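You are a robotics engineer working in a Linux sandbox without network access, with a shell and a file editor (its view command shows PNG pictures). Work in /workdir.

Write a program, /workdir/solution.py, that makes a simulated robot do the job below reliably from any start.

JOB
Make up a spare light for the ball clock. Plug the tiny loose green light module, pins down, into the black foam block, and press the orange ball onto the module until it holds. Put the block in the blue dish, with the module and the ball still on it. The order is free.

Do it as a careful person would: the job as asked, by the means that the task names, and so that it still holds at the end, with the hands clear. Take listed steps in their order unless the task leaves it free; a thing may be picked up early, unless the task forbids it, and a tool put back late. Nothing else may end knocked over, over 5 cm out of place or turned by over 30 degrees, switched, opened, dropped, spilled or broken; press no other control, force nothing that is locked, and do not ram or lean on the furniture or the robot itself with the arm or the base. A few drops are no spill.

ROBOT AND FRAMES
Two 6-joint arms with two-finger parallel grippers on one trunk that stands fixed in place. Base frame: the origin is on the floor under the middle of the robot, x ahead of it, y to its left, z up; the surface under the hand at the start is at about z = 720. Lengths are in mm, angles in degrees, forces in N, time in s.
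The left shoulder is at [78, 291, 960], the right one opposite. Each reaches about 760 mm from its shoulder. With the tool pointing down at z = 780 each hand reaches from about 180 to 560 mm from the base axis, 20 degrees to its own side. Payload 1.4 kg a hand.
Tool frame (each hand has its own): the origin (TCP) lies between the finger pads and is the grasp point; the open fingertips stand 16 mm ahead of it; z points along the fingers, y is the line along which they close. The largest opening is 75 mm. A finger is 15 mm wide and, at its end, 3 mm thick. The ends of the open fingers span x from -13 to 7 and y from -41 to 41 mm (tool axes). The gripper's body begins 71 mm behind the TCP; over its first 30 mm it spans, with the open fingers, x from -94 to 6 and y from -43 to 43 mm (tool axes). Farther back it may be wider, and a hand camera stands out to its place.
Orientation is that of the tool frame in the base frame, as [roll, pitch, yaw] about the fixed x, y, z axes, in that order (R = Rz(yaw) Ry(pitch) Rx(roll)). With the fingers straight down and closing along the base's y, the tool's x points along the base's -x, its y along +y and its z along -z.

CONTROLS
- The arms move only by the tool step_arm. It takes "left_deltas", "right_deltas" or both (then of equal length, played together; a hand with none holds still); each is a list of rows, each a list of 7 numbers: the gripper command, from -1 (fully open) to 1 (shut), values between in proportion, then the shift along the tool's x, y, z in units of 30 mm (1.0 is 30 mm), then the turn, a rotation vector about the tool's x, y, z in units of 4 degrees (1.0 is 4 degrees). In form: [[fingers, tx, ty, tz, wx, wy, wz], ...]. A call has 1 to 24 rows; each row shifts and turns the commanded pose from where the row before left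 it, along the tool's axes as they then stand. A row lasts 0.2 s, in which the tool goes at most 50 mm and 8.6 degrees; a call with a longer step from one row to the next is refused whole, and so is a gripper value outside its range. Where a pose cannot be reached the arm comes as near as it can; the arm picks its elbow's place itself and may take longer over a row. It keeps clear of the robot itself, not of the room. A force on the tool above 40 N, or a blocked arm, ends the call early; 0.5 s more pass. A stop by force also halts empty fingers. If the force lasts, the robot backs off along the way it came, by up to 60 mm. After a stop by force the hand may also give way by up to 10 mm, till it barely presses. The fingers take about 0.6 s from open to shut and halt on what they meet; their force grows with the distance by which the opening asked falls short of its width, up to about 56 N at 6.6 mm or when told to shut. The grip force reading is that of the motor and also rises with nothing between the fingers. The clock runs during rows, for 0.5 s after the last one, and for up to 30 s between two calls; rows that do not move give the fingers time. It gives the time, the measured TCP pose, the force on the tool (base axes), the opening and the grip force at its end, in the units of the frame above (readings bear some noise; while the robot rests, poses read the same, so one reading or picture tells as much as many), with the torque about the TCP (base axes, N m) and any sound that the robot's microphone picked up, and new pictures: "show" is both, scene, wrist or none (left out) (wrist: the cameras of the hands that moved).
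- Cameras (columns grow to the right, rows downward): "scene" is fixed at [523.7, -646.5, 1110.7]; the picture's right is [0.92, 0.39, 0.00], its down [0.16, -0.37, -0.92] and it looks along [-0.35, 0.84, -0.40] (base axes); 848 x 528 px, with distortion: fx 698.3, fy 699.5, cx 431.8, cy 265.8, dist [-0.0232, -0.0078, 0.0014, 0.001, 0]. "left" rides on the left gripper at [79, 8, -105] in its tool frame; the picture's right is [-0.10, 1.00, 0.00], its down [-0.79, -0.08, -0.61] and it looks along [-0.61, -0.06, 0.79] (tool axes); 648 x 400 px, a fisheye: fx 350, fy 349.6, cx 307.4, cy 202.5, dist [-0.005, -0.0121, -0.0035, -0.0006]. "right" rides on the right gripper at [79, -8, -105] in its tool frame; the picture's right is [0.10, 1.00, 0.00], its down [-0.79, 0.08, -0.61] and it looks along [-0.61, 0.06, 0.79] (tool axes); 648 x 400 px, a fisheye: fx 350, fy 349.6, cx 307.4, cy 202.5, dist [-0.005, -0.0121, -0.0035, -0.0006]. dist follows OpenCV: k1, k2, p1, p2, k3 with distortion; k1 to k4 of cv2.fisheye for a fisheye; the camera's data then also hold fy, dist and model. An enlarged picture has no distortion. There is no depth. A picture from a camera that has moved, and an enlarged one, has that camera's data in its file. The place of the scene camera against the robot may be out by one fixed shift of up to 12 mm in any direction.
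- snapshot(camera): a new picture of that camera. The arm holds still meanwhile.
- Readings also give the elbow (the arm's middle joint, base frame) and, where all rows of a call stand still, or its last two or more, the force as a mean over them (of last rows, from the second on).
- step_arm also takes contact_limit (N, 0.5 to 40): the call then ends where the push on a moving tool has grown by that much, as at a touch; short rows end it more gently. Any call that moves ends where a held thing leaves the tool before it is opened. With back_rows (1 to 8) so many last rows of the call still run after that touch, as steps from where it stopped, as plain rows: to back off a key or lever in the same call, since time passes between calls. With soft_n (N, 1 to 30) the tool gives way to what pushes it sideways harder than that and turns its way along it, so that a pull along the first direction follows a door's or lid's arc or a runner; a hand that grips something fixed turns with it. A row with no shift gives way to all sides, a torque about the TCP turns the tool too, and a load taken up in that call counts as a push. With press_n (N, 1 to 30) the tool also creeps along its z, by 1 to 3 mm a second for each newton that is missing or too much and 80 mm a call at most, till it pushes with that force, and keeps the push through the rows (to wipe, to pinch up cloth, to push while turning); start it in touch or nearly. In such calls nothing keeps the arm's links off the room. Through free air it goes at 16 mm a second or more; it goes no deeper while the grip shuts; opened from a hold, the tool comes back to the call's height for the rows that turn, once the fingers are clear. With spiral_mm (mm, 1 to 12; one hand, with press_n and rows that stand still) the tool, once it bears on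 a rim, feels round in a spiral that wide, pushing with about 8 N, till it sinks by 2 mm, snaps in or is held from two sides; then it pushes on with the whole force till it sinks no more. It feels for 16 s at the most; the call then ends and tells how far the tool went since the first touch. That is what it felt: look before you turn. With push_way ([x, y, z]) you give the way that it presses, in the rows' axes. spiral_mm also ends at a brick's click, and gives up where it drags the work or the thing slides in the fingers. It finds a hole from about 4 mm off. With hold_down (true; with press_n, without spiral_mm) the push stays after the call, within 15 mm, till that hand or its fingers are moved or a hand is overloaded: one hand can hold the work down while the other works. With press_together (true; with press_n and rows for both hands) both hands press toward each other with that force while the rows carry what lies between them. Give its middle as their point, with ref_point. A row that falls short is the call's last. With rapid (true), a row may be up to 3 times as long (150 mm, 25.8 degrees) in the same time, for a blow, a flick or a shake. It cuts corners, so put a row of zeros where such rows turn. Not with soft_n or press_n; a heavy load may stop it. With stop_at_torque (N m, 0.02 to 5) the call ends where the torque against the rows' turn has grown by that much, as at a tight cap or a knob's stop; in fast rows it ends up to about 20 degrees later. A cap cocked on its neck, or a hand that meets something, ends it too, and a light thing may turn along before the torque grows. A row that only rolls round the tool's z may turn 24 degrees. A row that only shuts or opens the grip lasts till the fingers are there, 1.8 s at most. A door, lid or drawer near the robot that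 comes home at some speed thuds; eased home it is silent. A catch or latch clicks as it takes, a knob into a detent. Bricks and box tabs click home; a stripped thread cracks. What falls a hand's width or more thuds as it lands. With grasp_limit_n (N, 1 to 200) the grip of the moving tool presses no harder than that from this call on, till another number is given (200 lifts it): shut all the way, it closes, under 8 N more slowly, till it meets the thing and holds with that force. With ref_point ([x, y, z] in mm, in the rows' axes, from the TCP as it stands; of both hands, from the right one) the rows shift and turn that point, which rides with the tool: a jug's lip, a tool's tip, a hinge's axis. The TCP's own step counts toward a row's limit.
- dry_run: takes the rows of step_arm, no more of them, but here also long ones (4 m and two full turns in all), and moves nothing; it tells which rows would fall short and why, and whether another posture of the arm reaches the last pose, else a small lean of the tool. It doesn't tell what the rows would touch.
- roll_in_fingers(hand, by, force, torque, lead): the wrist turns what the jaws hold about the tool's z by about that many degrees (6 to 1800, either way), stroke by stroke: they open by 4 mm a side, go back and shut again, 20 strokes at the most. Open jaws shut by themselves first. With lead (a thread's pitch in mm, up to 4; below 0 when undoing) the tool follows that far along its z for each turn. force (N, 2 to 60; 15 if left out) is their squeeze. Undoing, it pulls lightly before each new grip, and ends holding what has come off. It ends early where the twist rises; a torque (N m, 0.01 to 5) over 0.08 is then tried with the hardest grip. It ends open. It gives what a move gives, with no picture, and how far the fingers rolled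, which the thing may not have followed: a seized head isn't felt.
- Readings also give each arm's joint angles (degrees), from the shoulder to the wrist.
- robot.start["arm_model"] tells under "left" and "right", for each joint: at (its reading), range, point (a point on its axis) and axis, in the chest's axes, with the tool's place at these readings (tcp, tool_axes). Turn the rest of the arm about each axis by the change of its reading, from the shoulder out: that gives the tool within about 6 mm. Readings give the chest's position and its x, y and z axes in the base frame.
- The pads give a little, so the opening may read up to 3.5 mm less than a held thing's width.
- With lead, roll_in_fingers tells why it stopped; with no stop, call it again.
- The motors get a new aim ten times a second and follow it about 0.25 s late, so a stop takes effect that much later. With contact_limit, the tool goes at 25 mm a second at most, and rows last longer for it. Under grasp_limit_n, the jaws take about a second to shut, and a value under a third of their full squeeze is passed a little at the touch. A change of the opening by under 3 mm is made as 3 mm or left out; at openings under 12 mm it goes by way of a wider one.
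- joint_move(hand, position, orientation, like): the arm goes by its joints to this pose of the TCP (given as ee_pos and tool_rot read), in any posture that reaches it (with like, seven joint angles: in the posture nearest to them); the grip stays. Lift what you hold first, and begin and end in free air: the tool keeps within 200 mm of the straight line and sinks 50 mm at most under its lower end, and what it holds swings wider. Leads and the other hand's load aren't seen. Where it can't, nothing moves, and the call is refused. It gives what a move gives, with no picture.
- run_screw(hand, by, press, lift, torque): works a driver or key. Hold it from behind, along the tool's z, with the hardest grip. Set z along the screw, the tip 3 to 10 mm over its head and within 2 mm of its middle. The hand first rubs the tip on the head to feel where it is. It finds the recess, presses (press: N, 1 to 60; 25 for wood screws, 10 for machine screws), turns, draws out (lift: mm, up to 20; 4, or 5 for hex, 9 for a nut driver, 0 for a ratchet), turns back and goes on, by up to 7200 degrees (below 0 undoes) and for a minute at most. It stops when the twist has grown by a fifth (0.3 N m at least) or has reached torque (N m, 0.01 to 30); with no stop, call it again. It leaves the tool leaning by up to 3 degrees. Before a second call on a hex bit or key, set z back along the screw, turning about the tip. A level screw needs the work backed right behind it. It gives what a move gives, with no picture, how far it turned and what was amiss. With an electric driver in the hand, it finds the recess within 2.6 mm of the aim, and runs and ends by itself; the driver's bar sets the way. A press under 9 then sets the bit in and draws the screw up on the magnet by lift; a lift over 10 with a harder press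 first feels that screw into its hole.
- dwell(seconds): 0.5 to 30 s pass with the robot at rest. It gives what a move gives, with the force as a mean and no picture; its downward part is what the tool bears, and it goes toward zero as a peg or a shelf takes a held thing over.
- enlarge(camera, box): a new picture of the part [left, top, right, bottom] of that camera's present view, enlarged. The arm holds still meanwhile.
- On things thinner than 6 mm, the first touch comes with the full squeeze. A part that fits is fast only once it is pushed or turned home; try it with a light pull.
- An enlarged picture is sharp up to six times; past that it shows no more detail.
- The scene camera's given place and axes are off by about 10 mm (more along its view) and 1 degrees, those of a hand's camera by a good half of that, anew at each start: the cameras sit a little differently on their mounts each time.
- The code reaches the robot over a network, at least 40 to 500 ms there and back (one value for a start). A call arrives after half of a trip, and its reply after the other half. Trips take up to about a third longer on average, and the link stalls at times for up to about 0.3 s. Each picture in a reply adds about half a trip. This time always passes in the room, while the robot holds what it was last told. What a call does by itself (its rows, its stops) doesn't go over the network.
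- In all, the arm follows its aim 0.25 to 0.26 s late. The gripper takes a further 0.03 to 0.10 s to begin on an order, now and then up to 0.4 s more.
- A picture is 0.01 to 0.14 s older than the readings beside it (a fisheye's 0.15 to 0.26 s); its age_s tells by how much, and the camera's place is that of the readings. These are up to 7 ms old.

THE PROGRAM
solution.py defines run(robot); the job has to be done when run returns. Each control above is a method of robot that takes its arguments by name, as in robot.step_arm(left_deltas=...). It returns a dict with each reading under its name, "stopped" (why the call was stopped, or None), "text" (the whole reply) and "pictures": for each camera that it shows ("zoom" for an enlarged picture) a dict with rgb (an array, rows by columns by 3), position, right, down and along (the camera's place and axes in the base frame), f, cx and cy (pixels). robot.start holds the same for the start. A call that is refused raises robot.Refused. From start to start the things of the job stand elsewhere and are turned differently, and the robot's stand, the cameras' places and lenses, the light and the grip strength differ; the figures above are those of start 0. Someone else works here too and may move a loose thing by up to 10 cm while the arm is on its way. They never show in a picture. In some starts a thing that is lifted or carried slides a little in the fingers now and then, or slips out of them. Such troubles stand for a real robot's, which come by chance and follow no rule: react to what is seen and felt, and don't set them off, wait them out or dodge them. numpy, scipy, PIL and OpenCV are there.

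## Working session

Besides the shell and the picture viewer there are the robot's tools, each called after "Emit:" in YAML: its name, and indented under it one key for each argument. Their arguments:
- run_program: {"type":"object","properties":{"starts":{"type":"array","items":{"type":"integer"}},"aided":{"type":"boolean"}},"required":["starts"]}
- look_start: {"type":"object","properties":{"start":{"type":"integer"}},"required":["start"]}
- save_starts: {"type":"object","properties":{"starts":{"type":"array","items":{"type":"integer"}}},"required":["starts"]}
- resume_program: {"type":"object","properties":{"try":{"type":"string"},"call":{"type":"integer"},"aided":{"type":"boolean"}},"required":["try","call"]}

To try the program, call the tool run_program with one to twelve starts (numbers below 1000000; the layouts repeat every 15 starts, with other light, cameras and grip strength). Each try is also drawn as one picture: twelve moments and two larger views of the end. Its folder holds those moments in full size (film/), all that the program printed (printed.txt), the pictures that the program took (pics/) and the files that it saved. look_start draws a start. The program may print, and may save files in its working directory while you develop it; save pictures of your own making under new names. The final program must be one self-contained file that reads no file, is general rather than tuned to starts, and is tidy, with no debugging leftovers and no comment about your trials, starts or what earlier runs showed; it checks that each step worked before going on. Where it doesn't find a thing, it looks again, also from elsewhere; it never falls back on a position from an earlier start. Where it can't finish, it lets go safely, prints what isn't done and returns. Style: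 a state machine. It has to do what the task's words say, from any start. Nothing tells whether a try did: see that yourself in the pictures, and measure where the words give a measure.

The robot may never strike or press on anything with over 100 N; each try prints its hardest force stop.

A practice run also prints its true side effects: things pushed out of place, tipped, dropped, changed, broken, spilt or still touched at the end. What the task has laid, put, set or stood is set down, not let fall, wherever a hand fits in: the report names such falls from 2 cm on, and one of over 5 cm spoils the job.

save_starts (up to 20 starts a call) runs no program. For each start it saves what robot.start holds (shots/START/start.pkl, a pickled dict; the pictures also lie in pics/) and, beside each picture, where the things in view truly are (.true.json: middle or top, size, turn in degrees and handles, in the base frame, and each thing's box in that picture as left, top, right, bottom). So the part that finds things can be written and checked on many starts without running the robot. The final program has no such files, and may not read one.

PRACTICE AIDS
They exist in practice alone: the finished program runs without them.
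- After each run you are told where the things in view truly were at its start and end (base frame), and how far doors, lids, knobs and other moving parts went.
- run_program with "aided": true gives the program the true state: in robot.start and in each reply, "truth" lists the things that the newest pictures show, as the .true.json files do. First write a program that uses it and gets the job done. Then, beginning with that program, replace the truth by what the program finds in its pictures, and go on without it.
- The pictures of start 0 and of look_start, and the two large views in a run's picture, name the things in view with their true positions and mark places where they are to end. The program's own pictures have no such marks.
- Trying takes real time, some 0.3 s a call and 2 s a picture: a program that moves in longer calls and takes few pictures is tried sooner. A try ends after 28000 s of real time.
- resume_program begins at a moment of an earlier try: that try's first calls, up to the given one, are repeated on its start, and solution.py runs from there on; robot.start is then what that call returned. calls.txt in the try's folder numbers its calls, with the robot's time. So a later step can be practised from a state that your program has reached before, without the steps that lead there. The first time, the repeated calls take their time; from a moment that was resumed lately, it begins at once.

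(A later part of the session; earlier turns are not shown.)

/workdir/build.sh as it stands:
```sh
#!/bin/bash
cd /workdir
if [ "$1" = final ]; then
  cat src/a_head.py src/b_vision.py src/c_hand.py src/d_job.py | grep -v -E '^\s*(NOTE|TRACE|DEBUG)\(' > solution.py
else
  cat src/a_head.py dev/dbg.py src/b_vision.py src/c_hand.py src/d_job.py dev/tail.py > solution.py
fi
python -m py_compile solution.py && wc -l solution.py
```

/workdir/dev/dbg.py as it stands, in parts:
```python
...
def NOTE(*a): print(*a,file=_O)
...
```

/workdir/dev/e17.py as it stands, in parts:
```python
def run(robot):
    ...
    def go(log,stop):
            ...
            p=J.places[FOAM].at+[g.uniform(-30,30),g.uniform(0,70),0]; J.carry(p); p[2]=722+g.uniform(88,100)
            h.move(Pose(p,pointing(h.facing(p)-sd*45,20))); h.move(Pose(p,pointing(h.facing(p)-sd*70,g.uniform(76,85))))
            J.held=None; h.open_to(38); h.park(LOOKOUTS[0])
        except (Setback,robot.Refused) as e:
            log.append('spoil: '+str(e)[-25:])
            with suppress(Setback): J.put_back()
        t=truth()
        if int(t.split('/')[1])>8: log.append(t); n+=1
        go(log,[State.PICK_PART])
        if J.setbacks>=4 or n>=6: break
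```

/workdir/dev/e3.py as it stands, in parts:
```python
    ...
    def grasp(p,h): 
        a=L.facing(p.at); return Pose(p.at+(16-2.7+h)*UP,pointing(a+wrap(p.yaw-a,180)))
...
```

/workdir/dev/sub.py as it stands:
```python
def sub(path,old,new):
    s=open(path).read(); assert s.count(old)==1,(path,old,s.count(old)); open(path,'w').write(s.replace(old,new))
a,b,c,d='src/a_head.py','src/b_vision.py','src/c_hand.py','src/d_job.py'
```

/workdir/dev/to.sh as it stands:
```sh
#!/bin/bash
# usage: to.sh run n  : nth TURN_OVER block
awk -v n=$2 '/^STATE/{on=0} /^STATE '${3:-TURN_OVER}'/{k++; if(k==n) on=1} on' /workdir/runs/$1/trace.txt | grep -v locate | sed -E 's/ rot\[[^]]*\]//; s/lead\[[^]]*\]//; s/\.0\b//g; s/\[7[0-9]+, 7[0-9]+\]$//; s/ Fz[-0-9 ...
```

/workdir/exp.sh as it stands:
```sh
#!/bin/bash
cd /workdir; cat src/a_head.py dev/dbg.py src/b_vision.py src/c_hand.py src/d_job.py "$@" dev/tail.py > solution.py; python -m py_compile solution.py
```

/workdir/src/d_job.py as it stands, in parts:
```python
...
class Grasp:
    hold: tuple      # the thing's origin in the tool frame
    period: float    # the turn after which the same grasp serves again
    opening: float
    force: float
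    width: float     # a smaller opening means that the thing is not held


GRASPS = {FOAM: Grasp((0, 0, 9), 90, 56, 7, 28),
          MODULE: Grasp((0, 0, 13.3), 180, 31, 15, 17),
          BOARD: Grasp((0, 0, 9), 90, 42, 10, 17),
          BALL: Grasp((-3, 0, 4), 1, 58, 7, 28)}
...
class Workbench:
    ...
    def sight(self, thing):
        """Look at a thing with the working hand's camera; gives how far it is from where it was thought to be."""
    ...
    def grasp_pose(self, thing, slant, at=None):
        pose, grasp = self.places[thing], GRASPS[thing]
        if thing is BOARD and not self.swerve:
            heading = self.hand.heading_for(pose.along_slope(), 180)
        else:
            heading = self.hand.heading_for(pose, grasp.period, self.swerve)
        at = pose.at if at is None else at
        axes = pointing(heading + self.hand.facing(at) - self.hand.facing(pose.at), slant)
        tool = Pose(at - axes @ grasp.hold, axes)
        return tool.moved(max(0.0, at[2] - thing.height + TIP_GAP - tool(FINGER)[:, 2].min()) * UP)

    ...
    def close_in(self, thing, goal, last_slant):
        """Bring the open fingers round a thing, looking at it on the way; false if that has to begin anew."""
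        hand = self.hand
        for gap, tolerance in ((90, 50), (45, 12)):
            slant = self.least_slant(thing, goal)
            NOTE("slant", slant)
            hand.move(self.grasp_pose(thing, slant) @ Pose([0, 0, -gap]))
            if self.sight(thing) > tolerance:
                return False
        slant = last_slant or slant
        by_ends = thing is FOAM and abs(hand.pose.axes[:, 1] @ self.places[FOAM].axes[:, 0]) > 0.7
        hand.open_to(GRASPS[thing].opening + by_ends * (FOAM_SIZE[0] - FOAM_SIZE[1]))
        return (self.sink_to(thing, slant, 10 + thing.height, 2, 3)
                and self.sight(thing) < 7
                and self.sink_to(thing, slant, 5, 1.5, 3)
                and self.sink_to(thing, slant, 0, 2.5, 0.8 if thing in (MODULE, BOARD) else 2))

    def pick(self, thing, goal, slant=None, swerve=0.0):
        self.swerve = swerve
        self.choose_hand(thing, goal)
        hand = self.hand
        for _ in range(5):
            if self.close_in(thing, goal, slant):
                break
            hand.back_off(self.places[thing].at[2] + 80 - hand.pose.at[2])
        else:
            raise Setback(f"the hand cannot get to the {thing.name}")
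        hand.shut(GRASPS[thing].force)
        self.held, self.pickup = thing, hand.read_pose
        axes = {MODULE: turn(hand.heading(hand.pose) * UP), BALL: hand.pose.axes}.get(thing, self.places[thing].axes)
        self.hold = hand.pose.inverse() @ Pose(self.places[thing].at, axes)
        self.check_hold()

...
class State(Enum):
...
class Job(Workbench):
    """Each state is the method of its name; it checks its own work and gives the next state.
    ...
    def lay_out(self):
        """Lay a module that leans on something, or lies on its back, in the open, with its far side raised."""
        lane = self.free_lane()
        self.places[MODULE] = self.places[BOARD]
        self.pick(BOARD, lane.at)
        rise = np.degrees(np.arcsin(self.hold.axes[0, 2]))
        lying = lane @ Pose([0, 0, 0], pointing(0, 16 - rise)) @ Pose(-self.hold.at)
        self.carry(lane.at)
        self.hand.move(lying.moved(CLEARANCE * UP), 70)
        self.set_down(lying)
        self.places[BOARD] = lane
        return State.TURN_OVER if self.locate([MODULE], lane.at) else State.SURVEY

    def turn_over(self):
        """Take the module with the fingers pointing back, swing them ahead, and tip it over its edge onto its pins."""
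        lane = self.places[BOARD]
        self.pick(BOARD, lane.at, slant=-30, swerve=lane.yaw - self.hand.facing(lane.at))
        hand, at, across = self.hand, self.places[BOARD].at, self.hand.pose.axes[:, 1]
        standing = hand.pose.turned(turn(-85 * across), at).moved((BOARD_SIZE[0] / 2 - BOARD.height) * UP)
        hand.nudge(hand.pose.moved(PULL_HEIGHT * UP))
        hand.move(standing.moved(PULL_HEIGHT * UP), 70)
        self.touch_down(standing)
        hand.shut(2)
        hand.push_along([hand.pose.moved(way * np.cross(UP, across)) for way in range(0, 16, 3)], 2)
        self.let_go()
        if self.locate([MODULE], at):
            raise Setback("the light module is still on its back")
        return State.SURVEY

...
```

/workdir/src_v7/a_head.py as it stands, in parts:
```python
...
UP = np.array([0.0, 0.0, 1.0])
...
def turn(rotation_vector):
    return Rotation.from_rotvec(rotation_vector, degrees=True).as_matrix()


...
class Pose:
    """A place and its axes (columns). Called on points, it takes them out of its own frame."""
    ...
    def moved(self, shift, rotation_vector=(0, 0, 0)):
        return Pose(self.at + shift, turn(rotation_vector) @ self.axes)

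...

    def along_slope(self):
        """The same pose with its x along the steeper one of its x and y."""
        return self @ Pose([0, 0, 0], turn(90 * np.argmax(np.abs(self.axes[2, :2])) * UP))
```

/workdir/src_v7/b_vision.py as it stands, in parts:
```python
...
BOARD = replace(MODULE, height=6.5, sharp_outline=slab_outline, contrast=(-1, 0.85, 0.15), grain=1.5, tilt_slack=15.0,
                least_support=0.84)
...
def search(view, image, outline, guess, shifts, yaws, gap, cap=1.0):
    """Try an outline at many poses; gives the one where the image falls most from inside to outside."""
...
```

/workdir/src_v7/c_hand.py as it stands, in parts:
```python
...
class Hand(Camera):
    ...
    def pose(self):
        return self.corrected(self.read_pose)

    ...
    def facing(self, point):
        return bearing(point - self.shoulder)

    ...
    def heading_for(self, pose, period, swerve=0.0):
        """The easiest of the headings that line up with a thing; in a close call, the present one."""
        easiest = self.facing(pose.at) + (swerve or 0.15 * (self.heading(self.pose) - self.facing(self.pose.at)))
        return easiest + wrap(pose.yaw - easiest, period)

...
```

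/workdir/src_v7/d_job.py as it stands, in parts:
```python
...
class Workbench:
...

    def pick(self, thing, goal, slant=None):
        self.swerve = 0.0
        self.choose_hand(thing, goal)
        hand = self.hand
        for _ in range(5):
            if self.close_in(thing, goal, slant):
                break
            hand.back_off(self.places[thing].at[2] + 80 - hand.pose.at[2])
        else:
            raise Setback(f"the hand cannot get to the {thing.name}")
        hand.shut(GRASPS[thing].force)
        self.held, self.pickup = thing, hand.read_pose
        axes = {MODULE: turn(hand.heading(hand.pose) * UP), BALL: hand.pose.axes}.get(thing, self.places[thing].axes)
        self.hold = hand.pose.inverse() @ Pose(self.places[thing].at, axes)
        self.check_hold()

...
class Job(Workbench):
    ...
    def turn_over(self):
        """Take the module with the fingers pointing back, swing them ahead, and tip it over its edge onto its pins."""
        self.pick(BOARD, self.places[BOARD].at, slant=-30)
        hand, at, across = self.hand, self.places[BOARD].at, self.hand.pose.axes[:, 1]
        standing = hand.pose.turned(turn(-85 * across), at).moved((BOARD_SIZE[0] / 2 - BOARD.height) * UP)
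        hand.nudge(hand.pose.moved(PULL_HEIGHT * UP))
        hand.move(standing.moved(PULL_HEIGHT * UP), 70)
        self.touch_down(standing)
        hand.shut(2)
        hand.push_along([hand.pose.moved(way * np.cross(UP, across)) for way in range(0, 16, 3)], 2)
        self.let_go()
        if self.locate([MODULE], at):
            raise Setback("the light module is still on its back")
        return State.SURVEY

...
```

Emit:
resume_program:
  try: "036_start5"
  call: 105
  aided: true

```text
start 5: the program ran to its end; ended at 953 s after 941 calls; force stops 0; side effects: led spare tipped; picture: runs/078_start5/film.png
truly, at the start (base frame, mm): black foam block middle [508.0, 105.0, 724.0], turned 102.0 degrees; light module from the foam block middle [395.0, 76.0, 724.0], turned -48.0 degrees; blue dish middle [457.0, -146.0, 731.0], turned 121.0 degrees; alkaline cell middle [568.0, 440.0, 729.0], turned -90.0 degrees; sponge middle [600.0, 555.0, 736.0]; alkaline cell middle [588.0, 440.0, 729.0], turned -90.0 degrees; red flat cell tub middle [580.0, 655.0, 745.0], turned -90.0 degrees; small cell tray middle [600.0, 440.0, 726.0], turned -90.0 degrees; rechargeable cell middle [608.0, 440.0, 729.0], turned -90.0 degrees; rechargeable cell middle [628.0, 440.0, 729.0], turned -90.0 degrees; cell tester middle [615.0, 310.0, 733.0], turned -90.0 degrees; tester contact slider middle [597.0, 278.0, 745.0], slid to -0.0 (shut 0.0, open 12.0); ping pong ball middle [580.0, -40.0, 740.0], turned -90.0 degrees
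truly, at the end (base frame, mm): black foam block middle [342.0, -1.0, 724.0], turned 78.0 degrees; light module from the foam block middle [368.0, 283.0, 735.0], turned 138.0 degrees; blue dish middle [457.0, -146.0, 731.0], turned 121.0 degrees; tester contact slider middle [597.0, 278.0, 745.0], slid to -0.0 (shut 0.0, open 12.0); cell tester middle [615.0, 310.0, 733.0], turned -90.0 degrees; green carrier board middle [645.0, -355.0, 757.0], turned -86.0 degrees; alkaline cell middle [568.0, 440.0, 729.0], turned -90.0 degrees; ping pong ball middle [580.0, -40.0, 740.0], turned -90.0 degrees; alkaline cell middle [588.0, 440.0, 729.0], turned -90.0 degrees; small cell tray middle [600.0, 440.0, 726.0], turned -90.0 degrees; rechargeable cell middle [608.0, 440.0, 729.0], turned -90.0 degrees; rechargeable cell middle [628.0, 440.0, 729.0], turned -90.0 degrees; bare copper lead middle [705.0, -330.0, 754.0], turned -70.0 degrees; offcut tin middle [735.0, -245.0, 761.0], turned -84.0 degrees; sleeve offcut middle [735.0, -245.0, 757.0], turned -84.0 degrees; sleeve offcut middle [748.0, -250.0, 757.0], turned -70.0 degrees
truly, parts that move: tester contact slider slides from 0 (shut) to 12 (open) mm: -0 at the start, -0 to -0 on the way, -0 at the end
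TURN_OVER: the light module is still on its back
SURVEY: the light module is nowhere in sight
SURVEY: the light module is nowhere in sight
SURVEY: the light module is nowhere in sight
SURVEY: the light module is nowhere in sight
SURVEY: the light module is nowhere in sight
SURVEY: the light module is nowhere in sight
SURVEY: the light module is nowhere in sight
SURVEY: the light module is nowhere in sight
SURVEY: the light module is nowhere in sight
SURVEY: the light module is nowhere in sight
SURVEY: the light module is nowhere in sight
SURVEY: the light module is nowhere in sight
Not done: the module is not plugged into the foam block; the ball is not on the module; the block is not in the dish.
```

```bash
cd /workdir; cat > dev/flip.py <<'E'
import re,sys
for r in sys.argv[1:]:
    print('==',r); o=[]; on=False; w=''
    for l in open(f'runs/{r}/trace.txt'):
        if l.startswith('STATE'):
            if o: print(*o)
            on=l.split()[1] in('LAY_OUT','TURN_OVER'); o=[l.split()[1][:3]] if on else []; last=None
        elif on:
            m=re.search(r'TRUE light module \[(\d+)\S*, (\S+), (\d+)\S*\] (\S+) (\S+)',l)
            if m:
                t=round(float(m[5]))
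                if last is None or abs(t-last)>3: o.append(f'{float(m[4]):.0f}/{t}'); last=t
            if "'grasp_limit_n': 10" in l: o.append('W'+re.search(r' w(\S+)',l)[1])
            if l.startswith('held up'): o.append('UP'+l.split()[-1 if l.split()[-1]!=']' else -2].strip(']'))
E
python dev/flip.py 077_start229 078_start5 069_start5 069_start8 069_start9 069_start10 069_start11; dev/to.sh 077_start229 1 | head -18 | cut -c1-70
```

```text
== 077_start229
LAY W19.2 -66/164 -63/150 -63/155 -65/165 -65/150
TUR
LAY W30.8 -66/151 -155/163 -156/150
TUR W30.0 -157/163 -173/89 -75/160
LAY W19.6 -71/161
TUR W20.0 -64/178 -39/97 -45/101 -51/106 -63/159 -64/163
LAY W19.6 -62/161 -64/168
TUR
LAY W19.2 -66/159 -69/163
TUR W19.2 -70/161 17/89 60/85 -89/170 -94/174
LAY W19.6 -93/178 128/167 115/161
TUR W20.0 116/161 -78/77 -87/81 -64/0
== 078_start5
LAY W19.5 130/165 113/161
TUR W18.6 111/155 98/93
== 069_start5
LAY W19.8 -2/179 -67/163
TUR W19.5 -68/163 119/77 115/0
LAY W30.7 132/151 30/159 23/150
TUR W30.7 23/151 24/66 24/2
LAY W30.7 169/151 -157/160 -157/150
TUR W30.7 -157/151 -156/66 -156/3
== 069_start8
LAY W30.7 -178/151 -152/159 -152/150
TUR W30.4 -152/151 -153/65 -153/3
LAY W30.7 24/151 29/159 28/150
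TUR W30.7 28/151 27/66 28/4 28/0
LAY W30.7 -36/151 28/161 28/150
TUR W30.7 29/151 28/66 28/4 28/0
LAY W19.7 59/165
TUR W19.1 117/161 137/96 90/152
LAY W30.2 96/150 27/164 28/150
TUR W30.7 29/151 28/66 29/2
LAY W19.7 -102/177 -62/150 -62/154 -62/161
TUR W19.7 -63/173 85/86 116/90
== 069_start9
LAY W30.2 -136/162 -155/150
TUR W30.7 -154/151 -155/66 -155/0
== 069_start10
LAY W19.4 -174/180 117/162
TUR W19.4 117/162 -72/76 -64/0
LAY
LAY
== 069_start11
LAY W30.7 48/151 24/164 23/150
TUR W30.4 23/151 24/63 25/0
STATE TURN_OVER
slant 0
 l t368.5 n7 at[369.9 279. 826.9] w38.4 g0 
 fit28 mod sup 1.00 at [361.6 266.8 721.8] yaw 114.2 tilt 28.8
slant 0
 l t371.4 n4 at[362.6 265.7 778.5] w38.4 g0 
 fit29 mod sup 1.00 at [360.9 267.7 722.1] yaw 114.2 tilt 29
 l t374 n3 at[362.2 265.4 778.1] w42.4 g0.1 
 l t376.4 n7 at[365.9 255.2 743.7] w42.4 g0 
 fit30 mod sup 1.00 at [354.2 270.9 719.3] yaw 115.1 tilt 28.4
 l t380 n7 at[377.6 229.8 790.2] w42.4 g0 
slant 0
 l t382.3 n6 at[354.1 270.5 816.6] w42.4 g0.2 
 fit31 mod sup 0.88 at [362. 267.1 722.1] yaw 114.3 tilt 28.8
slant 0
 l t385 n3 at[363.1 267.5 779.7] w42.4 g0.1 
 fit32 mod sup 1.00 at [360.8 268. 721.8] yaw 114.2 tilt 28.9
 l t387.7 n3 at[363.1 267.5 779.7] w42.4 g0 
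```

```bash
cd /workdir && python - <<'E'
exec(open('dev/sub.py').read())
sub(a,'''
    def along_slope(self):
        """The same pose with its x along the steeper one of its x and y."""
        return self @ Pose([0, 0, 0], turn(90 * np.argmax(np.abs(self.axes[2, :2])) * UP))
''','')
sub(d,"BOARD: Grasp((0, 0, 9), 90, 42, 10, 17)","BOARD: Grasp((0, 0, 9), 180, 42, 10, 17, twist=90)")
sub(d,'''the thing is not held
''','''the thing is not held
    twist: float = 0  # the hand's heading against the thing's length
''')
sub(d,"    hold: tuple      #","    hold: tuple       #")
sub(d,"    period: float    #","    period: float     #")
sub(d,"    width: float     #","    width: float      #")
sub(d,'''        if thing is BOARD and not self.swerve:
            heading = self.hand.heading_for(pose.along_slope(), 180)
        else:
            heading = self.hand.heading_for(pose, grasp.period, self.swerve)
''','''        heading = self.hand.heading_for(pose.moved(0, grasp.twist * UP), grasp.period, self.swerve)
''')
sub(d,"and self.sight(thing) < 7\n","and self.sight(thing) < (12 if last_slant else 7)\n")
E
cat > dev/e19.py <<'E'
def run(robot):
    J=Job(robot); s=State.SURVEY
    while s not in (State.PICK_PART,State.FETCH_FOAM) and J.setbacks<3:
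        try:
            NOTE('STATE',s.name); s=getattr(J,s.name.lower())()
        except (Setback,robot.Refused) as e:
            print(s.name,e); J.setbacks+=1; s=State.RECOVER
    NOTE('STATE END'); print(s)
E
./exp.sh dev/e19.py
```

```text
(no output)
```

Emit:
resume_program:
  try: "056_start229"
  call: 278
  aided: true

```text
start 229: the program ran to its end; ended at 639 s after 641 calls; force stops 0; side effects: led spare tipped; picture: runs/079_start229/film.png
truly, at the start (base frame, mm): black foam block middle [473.0, 59.0, 724.0], turned 124.0 degrees; light module from the foam block middle [363.0, 260.0, 724.0], turned 121.0 degrees; blue dish middle [320.0, -106.0, 731.0], turned -98.0 degrees; tester contact slider middle [497.0, 278.0, 745.0], slid to -0.0 (shut 0.0, open 12.0); ping pong ball middle [480.0, -40.0, 740.0], turned -90.0 degrees; cell tester middle [515.0, 310.0, 733.0], turned -90.0 degrees; green carrier board middle [545.0, -355.0, 757.0], turned -86.0 degrees; sleeve offcut middle [622.0, -240.0, 757.0], turned -98.0 degrees; offcut tin middle [635.0, -245.0, 761.0], turned -84.0 degrees; sleeve offcut middle [635.0, -245.0, 757.0], turned -84.0 degrees; alkaline cell middle [468.0, 440.0, 729.0], turned -90.0 degrees; alkaline cell middle [488.0, 440.0, 729.0], turned -90.0 degrees; bare copper lead middle [605.0, -330.0, 754.0], turned -70.0 degrees; small cell tray middle [500.0, 440.0, 726.0], turned -90.0 degrees; rechargeable cell middle [508.0, 440.0, 729.0], turned -90.0 degrees; rechargeable cell middle [528.0, 440.0, 729.0], turned -90.0 degrees
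truly, at the end (base frame, mm): black foam block middle [342.0, 26.0, 724.0], turned 114.0 degrees; light module from the foam block middle [371.0, 285.0, 724.0], turned -156.0 degrees; blue dish middle [320.0, -106.0, 731.0], turned -98.0 degrees; tester contact slider middle [497.0, 278.0, 745.0], slid to -0.0 (shut 0.0, open 12.0); alkaline cell middle [468.0, 440.0, 729.0], turned -90.0 degrees; alkaline cell middle [488.0, 440.0, 729.0], turned -90.0 degrees; cell tester middle [515.0, 310.0, 733.0], turned -90.0 degrees; small cell tray middle [500.0, 440.0, 726.0], turned -90.0 degrees; green carrier board middle [545.0, -355.0, 757.0], turned -86.0 degrees; rechargeable cell middle [508.0, 440.0, 729.0], turned -90.0 degrees; rechargeable cell middle [528.0, 440.0, 729.0], turned -90.0 degrees; sponge middle [500.0, 555.0, 736.0]; bare copper lead middle [605.0, -330.0, 754.0], turned -70.0 degrees; soldering iron middle [640.0, -465.0, 787.0], turned 0.0 degrees; ping pong ball middle [480.0, -40.0, 740.0], turned -90.0 degrees
truly, parts that move: tester contact slider slides from 0 (shut) to 12 (open) mm: -0 at the start, -0 to -0 on the way, -0 at the end; top right parts cabinet drawer slides from 0 (shut) to 125 (open) mm: 0 at the start, 0 to 0 on the way, 0 at the end; third right parts cabinet drawer slides from 0 (shut) to 125 (open) mm: 0 at the start, 0 to 0 on the way, 0 at the end; bottom right parts cabinet drawer slides from 0 (shut) to 125 (open) mm: 0 at the start, 0 to 0 on the way, 0 at the end
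TURN_OVER the light module is out of reach
TURN_OVER the light module is out of reach
TURN_OVER the light module is out of reach
State.RECOVER
```

Emit:
resume_program:
  try: "036_start5"
  call: 105
  aided: true

```text
start 5: the program ran to its end; ended at 497 s after 628 calls; force stops 0; side effects: led spare tipped; picture: runs/080_start5/film.png
truly, at the start (base frame, mm): black foam block middle [508.0, 105.0, 724.0], turned 102.0 degrees; light module from the foam block middle [395.0, 76.0, 724.0], turned -48.0 degrees; blue dish middle [457.0, -146.0, 731.0], turned 121.0 degrees; alkaline cell middle [568.0, 440.0, 729.0], turned -90.0 degrees; sponge middle [600.0, 555.0, 736.0]; alkaline cell middle [588.0, 440.0, 729.0], turned -90.0 degrees; red flat cell tub middle [580.0, 655.0, 745.0], turned -90.0 degrees; small cell tray middle [600.0, 440.0, 726.0], turned -90.0 degrees; rechargeable cell middle [608.0, 440.0, 729.0], turned -90.0 degrees; rechargeable cell middle [628.0, 440.0, 729.0], turned -90.0 degrees; cell tester middle [615.0, 310.0, 733.0], turned -90.0 degrees; tester contact slider middle [597.0, 278.0, 745.0], slid to -0.0 (shut 0.0, open 12.0); ping pong ball middle [580.0, -40.0, 740.0], turned -90.0 degrees
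truly, at the end (base frame, mm): black foam block middle [342.0, -1.0, 724.0], turned 78.0 degrees; light module from the foam block middle [370.0, 281.0, 724.0], turned 22.0 degrees; blue dish middle [457.0, -146.0, 731.0], turned 121.0 degrees; alkaline cell middle [568.0, 440.0, 729.0], turned -90.0 degrees; tester contact slider middle [597.0, 278.0, 745.0], slid to -0.0 (shut 0.0, open 12.0); alkaline cell middle [588.0, 440.0, 729.0], turned -90.0 degrees
truly, parts that move: tester contact slider slides from 0 (shut) to 12 (open) mm: -0 at the start, -0 to -0 on the way, -0 at the end
TURN_OVER the light module is out of reach
TURN_OVER the light module is out of reach
TURN_OVER the light module is out of reach
State.RECOVER
```

```bash
cd /workdir && python dev/flip.py 079_start229 080_start5; python - <<'E'
exec(open('dev/sub.py').read())
sub(d,'''    def pick(self, thing, goal, slant=None, swerve=0.0):
        self.swerve = swerve
''','''    def pick(self, thing, goal, slant=None):
        self.swerve = 0.0
''')
sub(d,'''        lane = self.places[BOARD]
        self.pick(BOARD, lane.at, slant=-30, swerve=lane.yaw - self.hand.facing(lane.at))
''','''        self.pick(BOARD, self.places[BOARD].at, slant=-30)
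''')
sub(d,"        self.places[BOARD] = lane\n","        self.places[BOARD] = lane.moved(0, -GRASPS[BOARD].twist * UP)\n")
s=open('dev/e17.py').read()
s=s.replace("if J.setbacks>=4 or n>=6: break","if J.setbacks>=4 or n>=4 or J.hand.reply['time']>800: break")
s=s.replace("        go(log,[State.PICK_PART])\n","        if t.endswith('/90'): print('on edge'); break\n        go(log,[State.PICK_PART])\n")
open('dev/e17.py','w').write(s)
E
./exp.sh dev/e19.py
```

```text
== 079_start229
LAY W29.6 -67/164 -159/153 -160/165 -163/150
TUR
LAY W30.8 -171/151 -156/165 -156/150
TUR
LAY W30.8 -155/151 -156/166 -156/150
TUR
== 080_start5
LAY W30.1 132/170 19/156 16/150
TUR
LAY W30.4 15/152 25/165 25/150
TUR
LAY W31.0 27/151 22/163 22/150
TUR
```

Emit:
resume_program:
  try: "056_start229"
  call: 278
  aided: true

```text
start 229: the program ran to its end; ended at 431 s after 196 calls; force stops 0; side effects: none; picture: runs/081_start229/film.png
truly, at the start (base frame, mm): black foam block middle [473.0, 59.0, 724.0], turned 124.0 degrees; light module from the foam block middle [363.0, 260.0, 724.0], turned 121.0 degrees; blue dish middle [320.0, -106.0, 731.0], turned -98.0 degrees; tester contact slider middle [497.0, 278.0, 745.0], slid to -0.0 (shut 0.0, open 12.0); ping pong ball middle [480.0, -40.0, 740.0], turned -90.0 degrees; cell tester middle [515.0, 310.0, 733.0], turned -90.0 degrees; green carrier board middle [545.0, -355.0, 757.0], turned -86.0 degrees; sleeve offcut middle [622.0, -240.0, 757.0], turned -98.0 degrees; offcut tin middle [635.0, -245.0, 761.0], turned -84.0 degrees; sleeve offcut middle [635.0, -245.0, 757.0], turned -84.0 degrees; alkaline cell middle [468.0, 440.0, 729.0], turned -90.0 degrees; alkaline cell middle [488.0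, 440.0, 729.0], turned -90.0 degrees; bare copper lead middle [605.0, -330.0, 754.0], turned -70.0 degrees; small cell tray middle [500.0, 440.0, 726.0], turned -90.0 degrees; rechargeable cell middle [508.0, 440.0, 729.0], turned -90.0 degrees; rechargeable cell middle [528.0, 440.0, 729.0], turned -90.0 degrees
truly, at the end (base frame, mm): black foam block middle [342.0, 26.0, 724.0], turned 114.0 degrees; light module from the foam block middle [338.0, 288.0, 724.0], turned -160.0 degrees; blue dish middle [320.0, -106.0, 731.0], turned -98.0 degrees; tester contact slider middle [497.0, 278.0, 745.0], slid to -0.0 (shut 0.0, open 12.0); ping pong ball middle [480.0, -40.0, 740.0], turned -90.0 degrees; cell tester middle [515.0, 310.0, 733.0], turned -90.0 degrees; green carrier board middle [545.0, -355.0, 757.0], turned -86.0 degrees; alkaline cell middle [468.0, 440.0, 729.0], turned -90.0 degrees; alkaline cell middle [488.0, 440.0, 729.0], turned -90.0 degrees; sleeve offcut middle [622.0, -240.0, 757.0], turned -98.0 degrees; small cell tray middle [500.0, 440.0, 726.0], turned -90.0 degrees; rechargeable cell middle [508.0, 440.0, 729.0], turned -90.0 degrees; offcut tin middle [635.0, -245.0, 761.0], turned -84.0 degrees; sleeve offcut middle [635.0, -245.0, 757.0], turned -84.0 degrees; bare copper lead middle [605.0, -330.0, 754.0], turned -70.0 degrees; rechargeable cell middle [528.0, 440.0, 729.0], turned -90.0 degrees
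truly, parts that move: tester contact slider slides from 0 (shut) to 12 (open) mm: -0 at the start, -0 to -0 on the way, -0 at the end; top right parts cabinet drawer slides from 0 (shut) to 125 (open) mm: 0 at the start, 0 to 0 on the way, 0 at the end; third right parts cabinet drawer slides from 0 (shut) to 125 (open) mm: 0 at the start, 0 to 0 on the way, 0 at the end; bottom right parts cabinet drawer slides from 0 (shut) to 125 (open) mm: 0 at the start, 0 to 0 on the way, 0 at the end; second right parts cabinet drawer slides from 0 (shut) to 125 (open) mm: 0 at the start, 0 to 0 on the way, 0 at the end
State.FETCH_FOAM
```

Emit:
resume_program:
  try: "036_start5"
  call: 105
  aided: true

```text
start 5: the program ran to its end; ended at 357 s after 283 calls; force stops 0; side effects: led spare tipped; picture: runs/082_start5/film.png
truly, at the start (base frame, mm): black foam block middle [508.0, 105.0, 724.0], turned 102.0 degrees; light module from the foam block middle [395.0, 76.0, 724.0], turned -48.0 degrees; blue dish middle [457.0, -146.0, 731.0], turned 121.0 degrees; alkaline cell middle [568.0, 440.0, 729.0], turned -90.0 degrees; sponge middle [600.0, 555.0, 736.0]; alkaline cell middle [588.0, 440.0, 729.0], turned -90.0 degrees; red flat cell tub middle [580.0, 655.0, 745.0], turned -90.0 degrees; small cell tray middle [600.0, 440.0, 726.0], turned -90.0 degrees; rechargeable cell middle [608.0, 440.0, 729.0], turned -90.0 degrees; rechargeable cell middle [628.0, 440.0, 729.0], turned -90.0 degrees; cell tester middle [615.0, 310.0, 733.0], turned -90.0 degrees; tester contact slider middle [597.0, 278.0, 745.0], slid to -0.0 (shut 0.0, open 12.0); ping pong ball middle [580.0, -40.0, 740.0], turned -90.0 degrees
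truly, at the end (base frame, mm): black foam block middle [342.0, -1.0, 724.0], turned 78.0 degrees; light module from the foam block middle [362.0, 270.0, 724.0], turned 33.0 degrees; blue dish middle [457.0, -146.0, 731.0], turned 121.0 degrees; tester contact slider middle [597.0, 278.0, 745.0], slid to -0.0 (shut 0.0, open 12.0); cell tester middle [615.0, 310.0, 733.0], turned -90.0 degrees; alkaline cell middle [568.0, 440.0, 729.0], turned -90.0 degrees; alkaline cell middle [588.0, 440.0, 729.0], turned -90.0 degrees; small cell tray middle [600.0, 440.0, 726.0], turned -90.0 degrees; rechargeable cell middle [608.0, 440.0, 729.0], turned -90.0 degrees; rechargeable cell middle [628.0, 440.0, 729.0], turned -90.0 degrees; sponge middle [600.0, 555.0, 736.0]; ping pong ball middle [580.0, -40.0, 740.0], turned -90.0 degrees; red flat cell tub middle [580.0, 655.0, 745.0], turned -90.0 degrees
truly, parts that move: tester contact slider slides from 0 (shut) to 12 (open) mm: -0 at the start, -0 to -0 on the way, -0 at the end
TURN_OVER the light module is still on its back
LAY_OUT stopped in row 7 (left hand): the held thing left the tool; the commanded pose is now the measured one
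RECOVER stopped in row 1 (left hand): the held thing left the tool; the commanded pose is now the measured one
State.RECOVER
```

```bash
cd /workdir && python dev/flip.py 081_start229 082_start5; dev/to.sh 082_start5 1 | tail -26 | cut -c1-64; tail -6 runs/082_start5/trace.txt | sed -E 's/ rot\[[^]]*\]//; s/lead\[[^]]*\]//' | cut -c1-90; cp dev/final_v7.py solution.py
```

```text
== 081_start229
LAY W30.4 -66/173 -156/164 -157/150
TUR W30.4 -158/151 -157/66 -157/62 -160/1
== 082_start5
LAY W30.4 130/164 13/141 13/145 10/167 12/150
TUR W30.4 10/153 15/122 15/145 16/161
LAY W31.0 17/151 33/164
 l t235.6 n2 at[361.6 261.2 736. ] w43.4 g0.1 
 l t236.9 n2 at[361.7 261.3 735.9] w43.4 g0 
 l t238.3 n2 at[361.7 261.5 735.8] w43.4 g0.1 
 l t239.8 n2 at[361.7 261.5 735.7] w43.4 g0 
 l t242.5 n5 at[364.4 262.7 735.2] w30.4 g12.6 {'grasp_limit_n':
 mod [368, 273, 724] 10 153 
 l t244.9 n7 at[363.9 263.2 750.7] w30.4 g12 
 mod [367, 273, 739] 10 153 
 l t249 n16 at[360.3 280.3 756.6] w30.4 g12 
 mod [366, 265, 744] 15 122 
 l t250.8 n4 at[359. 280.7 744.6] w30.4 g12 
 mod [365, 265, 732] 15 122 
 l t252.6 n3 at[358.8 280.8 740.2] w30.4 g12.2 
 mod [365, 266, 728] 16 121 
 l t254.1 n2 at[359.3 279.6 740.1] w30.4 g12.7 
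 mod [366, 265, 728] 16 121 
 l t256 n5 at[359.6 278.8 739.7] w30.7 g5.5 {'grasp_limit_n': 2}
 mod [366, 265, 728] 16 122 
 l t258.2 n6 at[355.3 290.7 739.8] w30.7 g5.7 
 mod [362, 275, 728] 15 122 
 l t259.9 n3 at[353.6 292.8 737.1] w48.7 g0 
 mod [364, 267, 725] 15 145 
 l t262.7 n6 at[344.5 336.5 769.1] w48.7 g0 
 mod [364, 268, 724] 16 161 
 fit30 mod sup 0.41 at [372.9 274.1 718.3] yaw 22 tilt 0.8
 fit31 mod sup 0.36 at [361.6 248.9 722.1] yaw -0.2 tilt 1.5
 l t355.8 n7 at[359.6 272.8 758.2]  Fz0.3 w10.8 g0.3  stopped in row 7 (left hand): the he
      TRUE light module [364.0, 267.0, 724.0] 33.0 164 [718.0, 731.0]
STATE RECOVER
 l t356.6 n10 at[359.7 273.1 758.3]  Fz-0.8 w0.0 g15.9  stopped in row 1 (left hand): the 
      TRUE light module [362.0, 270.0, 724.0] 33.0 152 [716.0, 732.0]
STATE END
```

```bash
cd /workdir && ./build.sh final && grep -n -E "NOTE|TRACE|DEBUG|truth|open\(|along_slope" solution.py; awk 'length>122' solution.py | wc -l; cp solution.py dev/final_v8.py; rm -rf src_v8; cp -r src src_v8; diff dev/final_v7.py solution.py | grep '^>'
```

```text
1197 solution.py
0
>     hold: tuple       # the thing's origin in the tool frame
>     period: float     # the turn after which the same grasp serves again
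>     width: float      # a smaller opening means that the thing is not held
>     twist: float = 0  # the hand's heading against the thing's length
>           BOARD: Grasp((0, 0, 9), 180, 42, 10, 17, twist=90),
>         self.swerve = 0.0       # how far the grasp is turned from the easiest one, to keep clear of other things
>         heading = self.hand.heading_for(pose.moved(0, grasp.twist * UP), grasp.period, self.swerve)
>                 and self.sight(thing) < (12 if last_slant else 7)
>         self.places[BOARD] = lane.moved(0, -GRASPS[BOARD].twist * UP)
```

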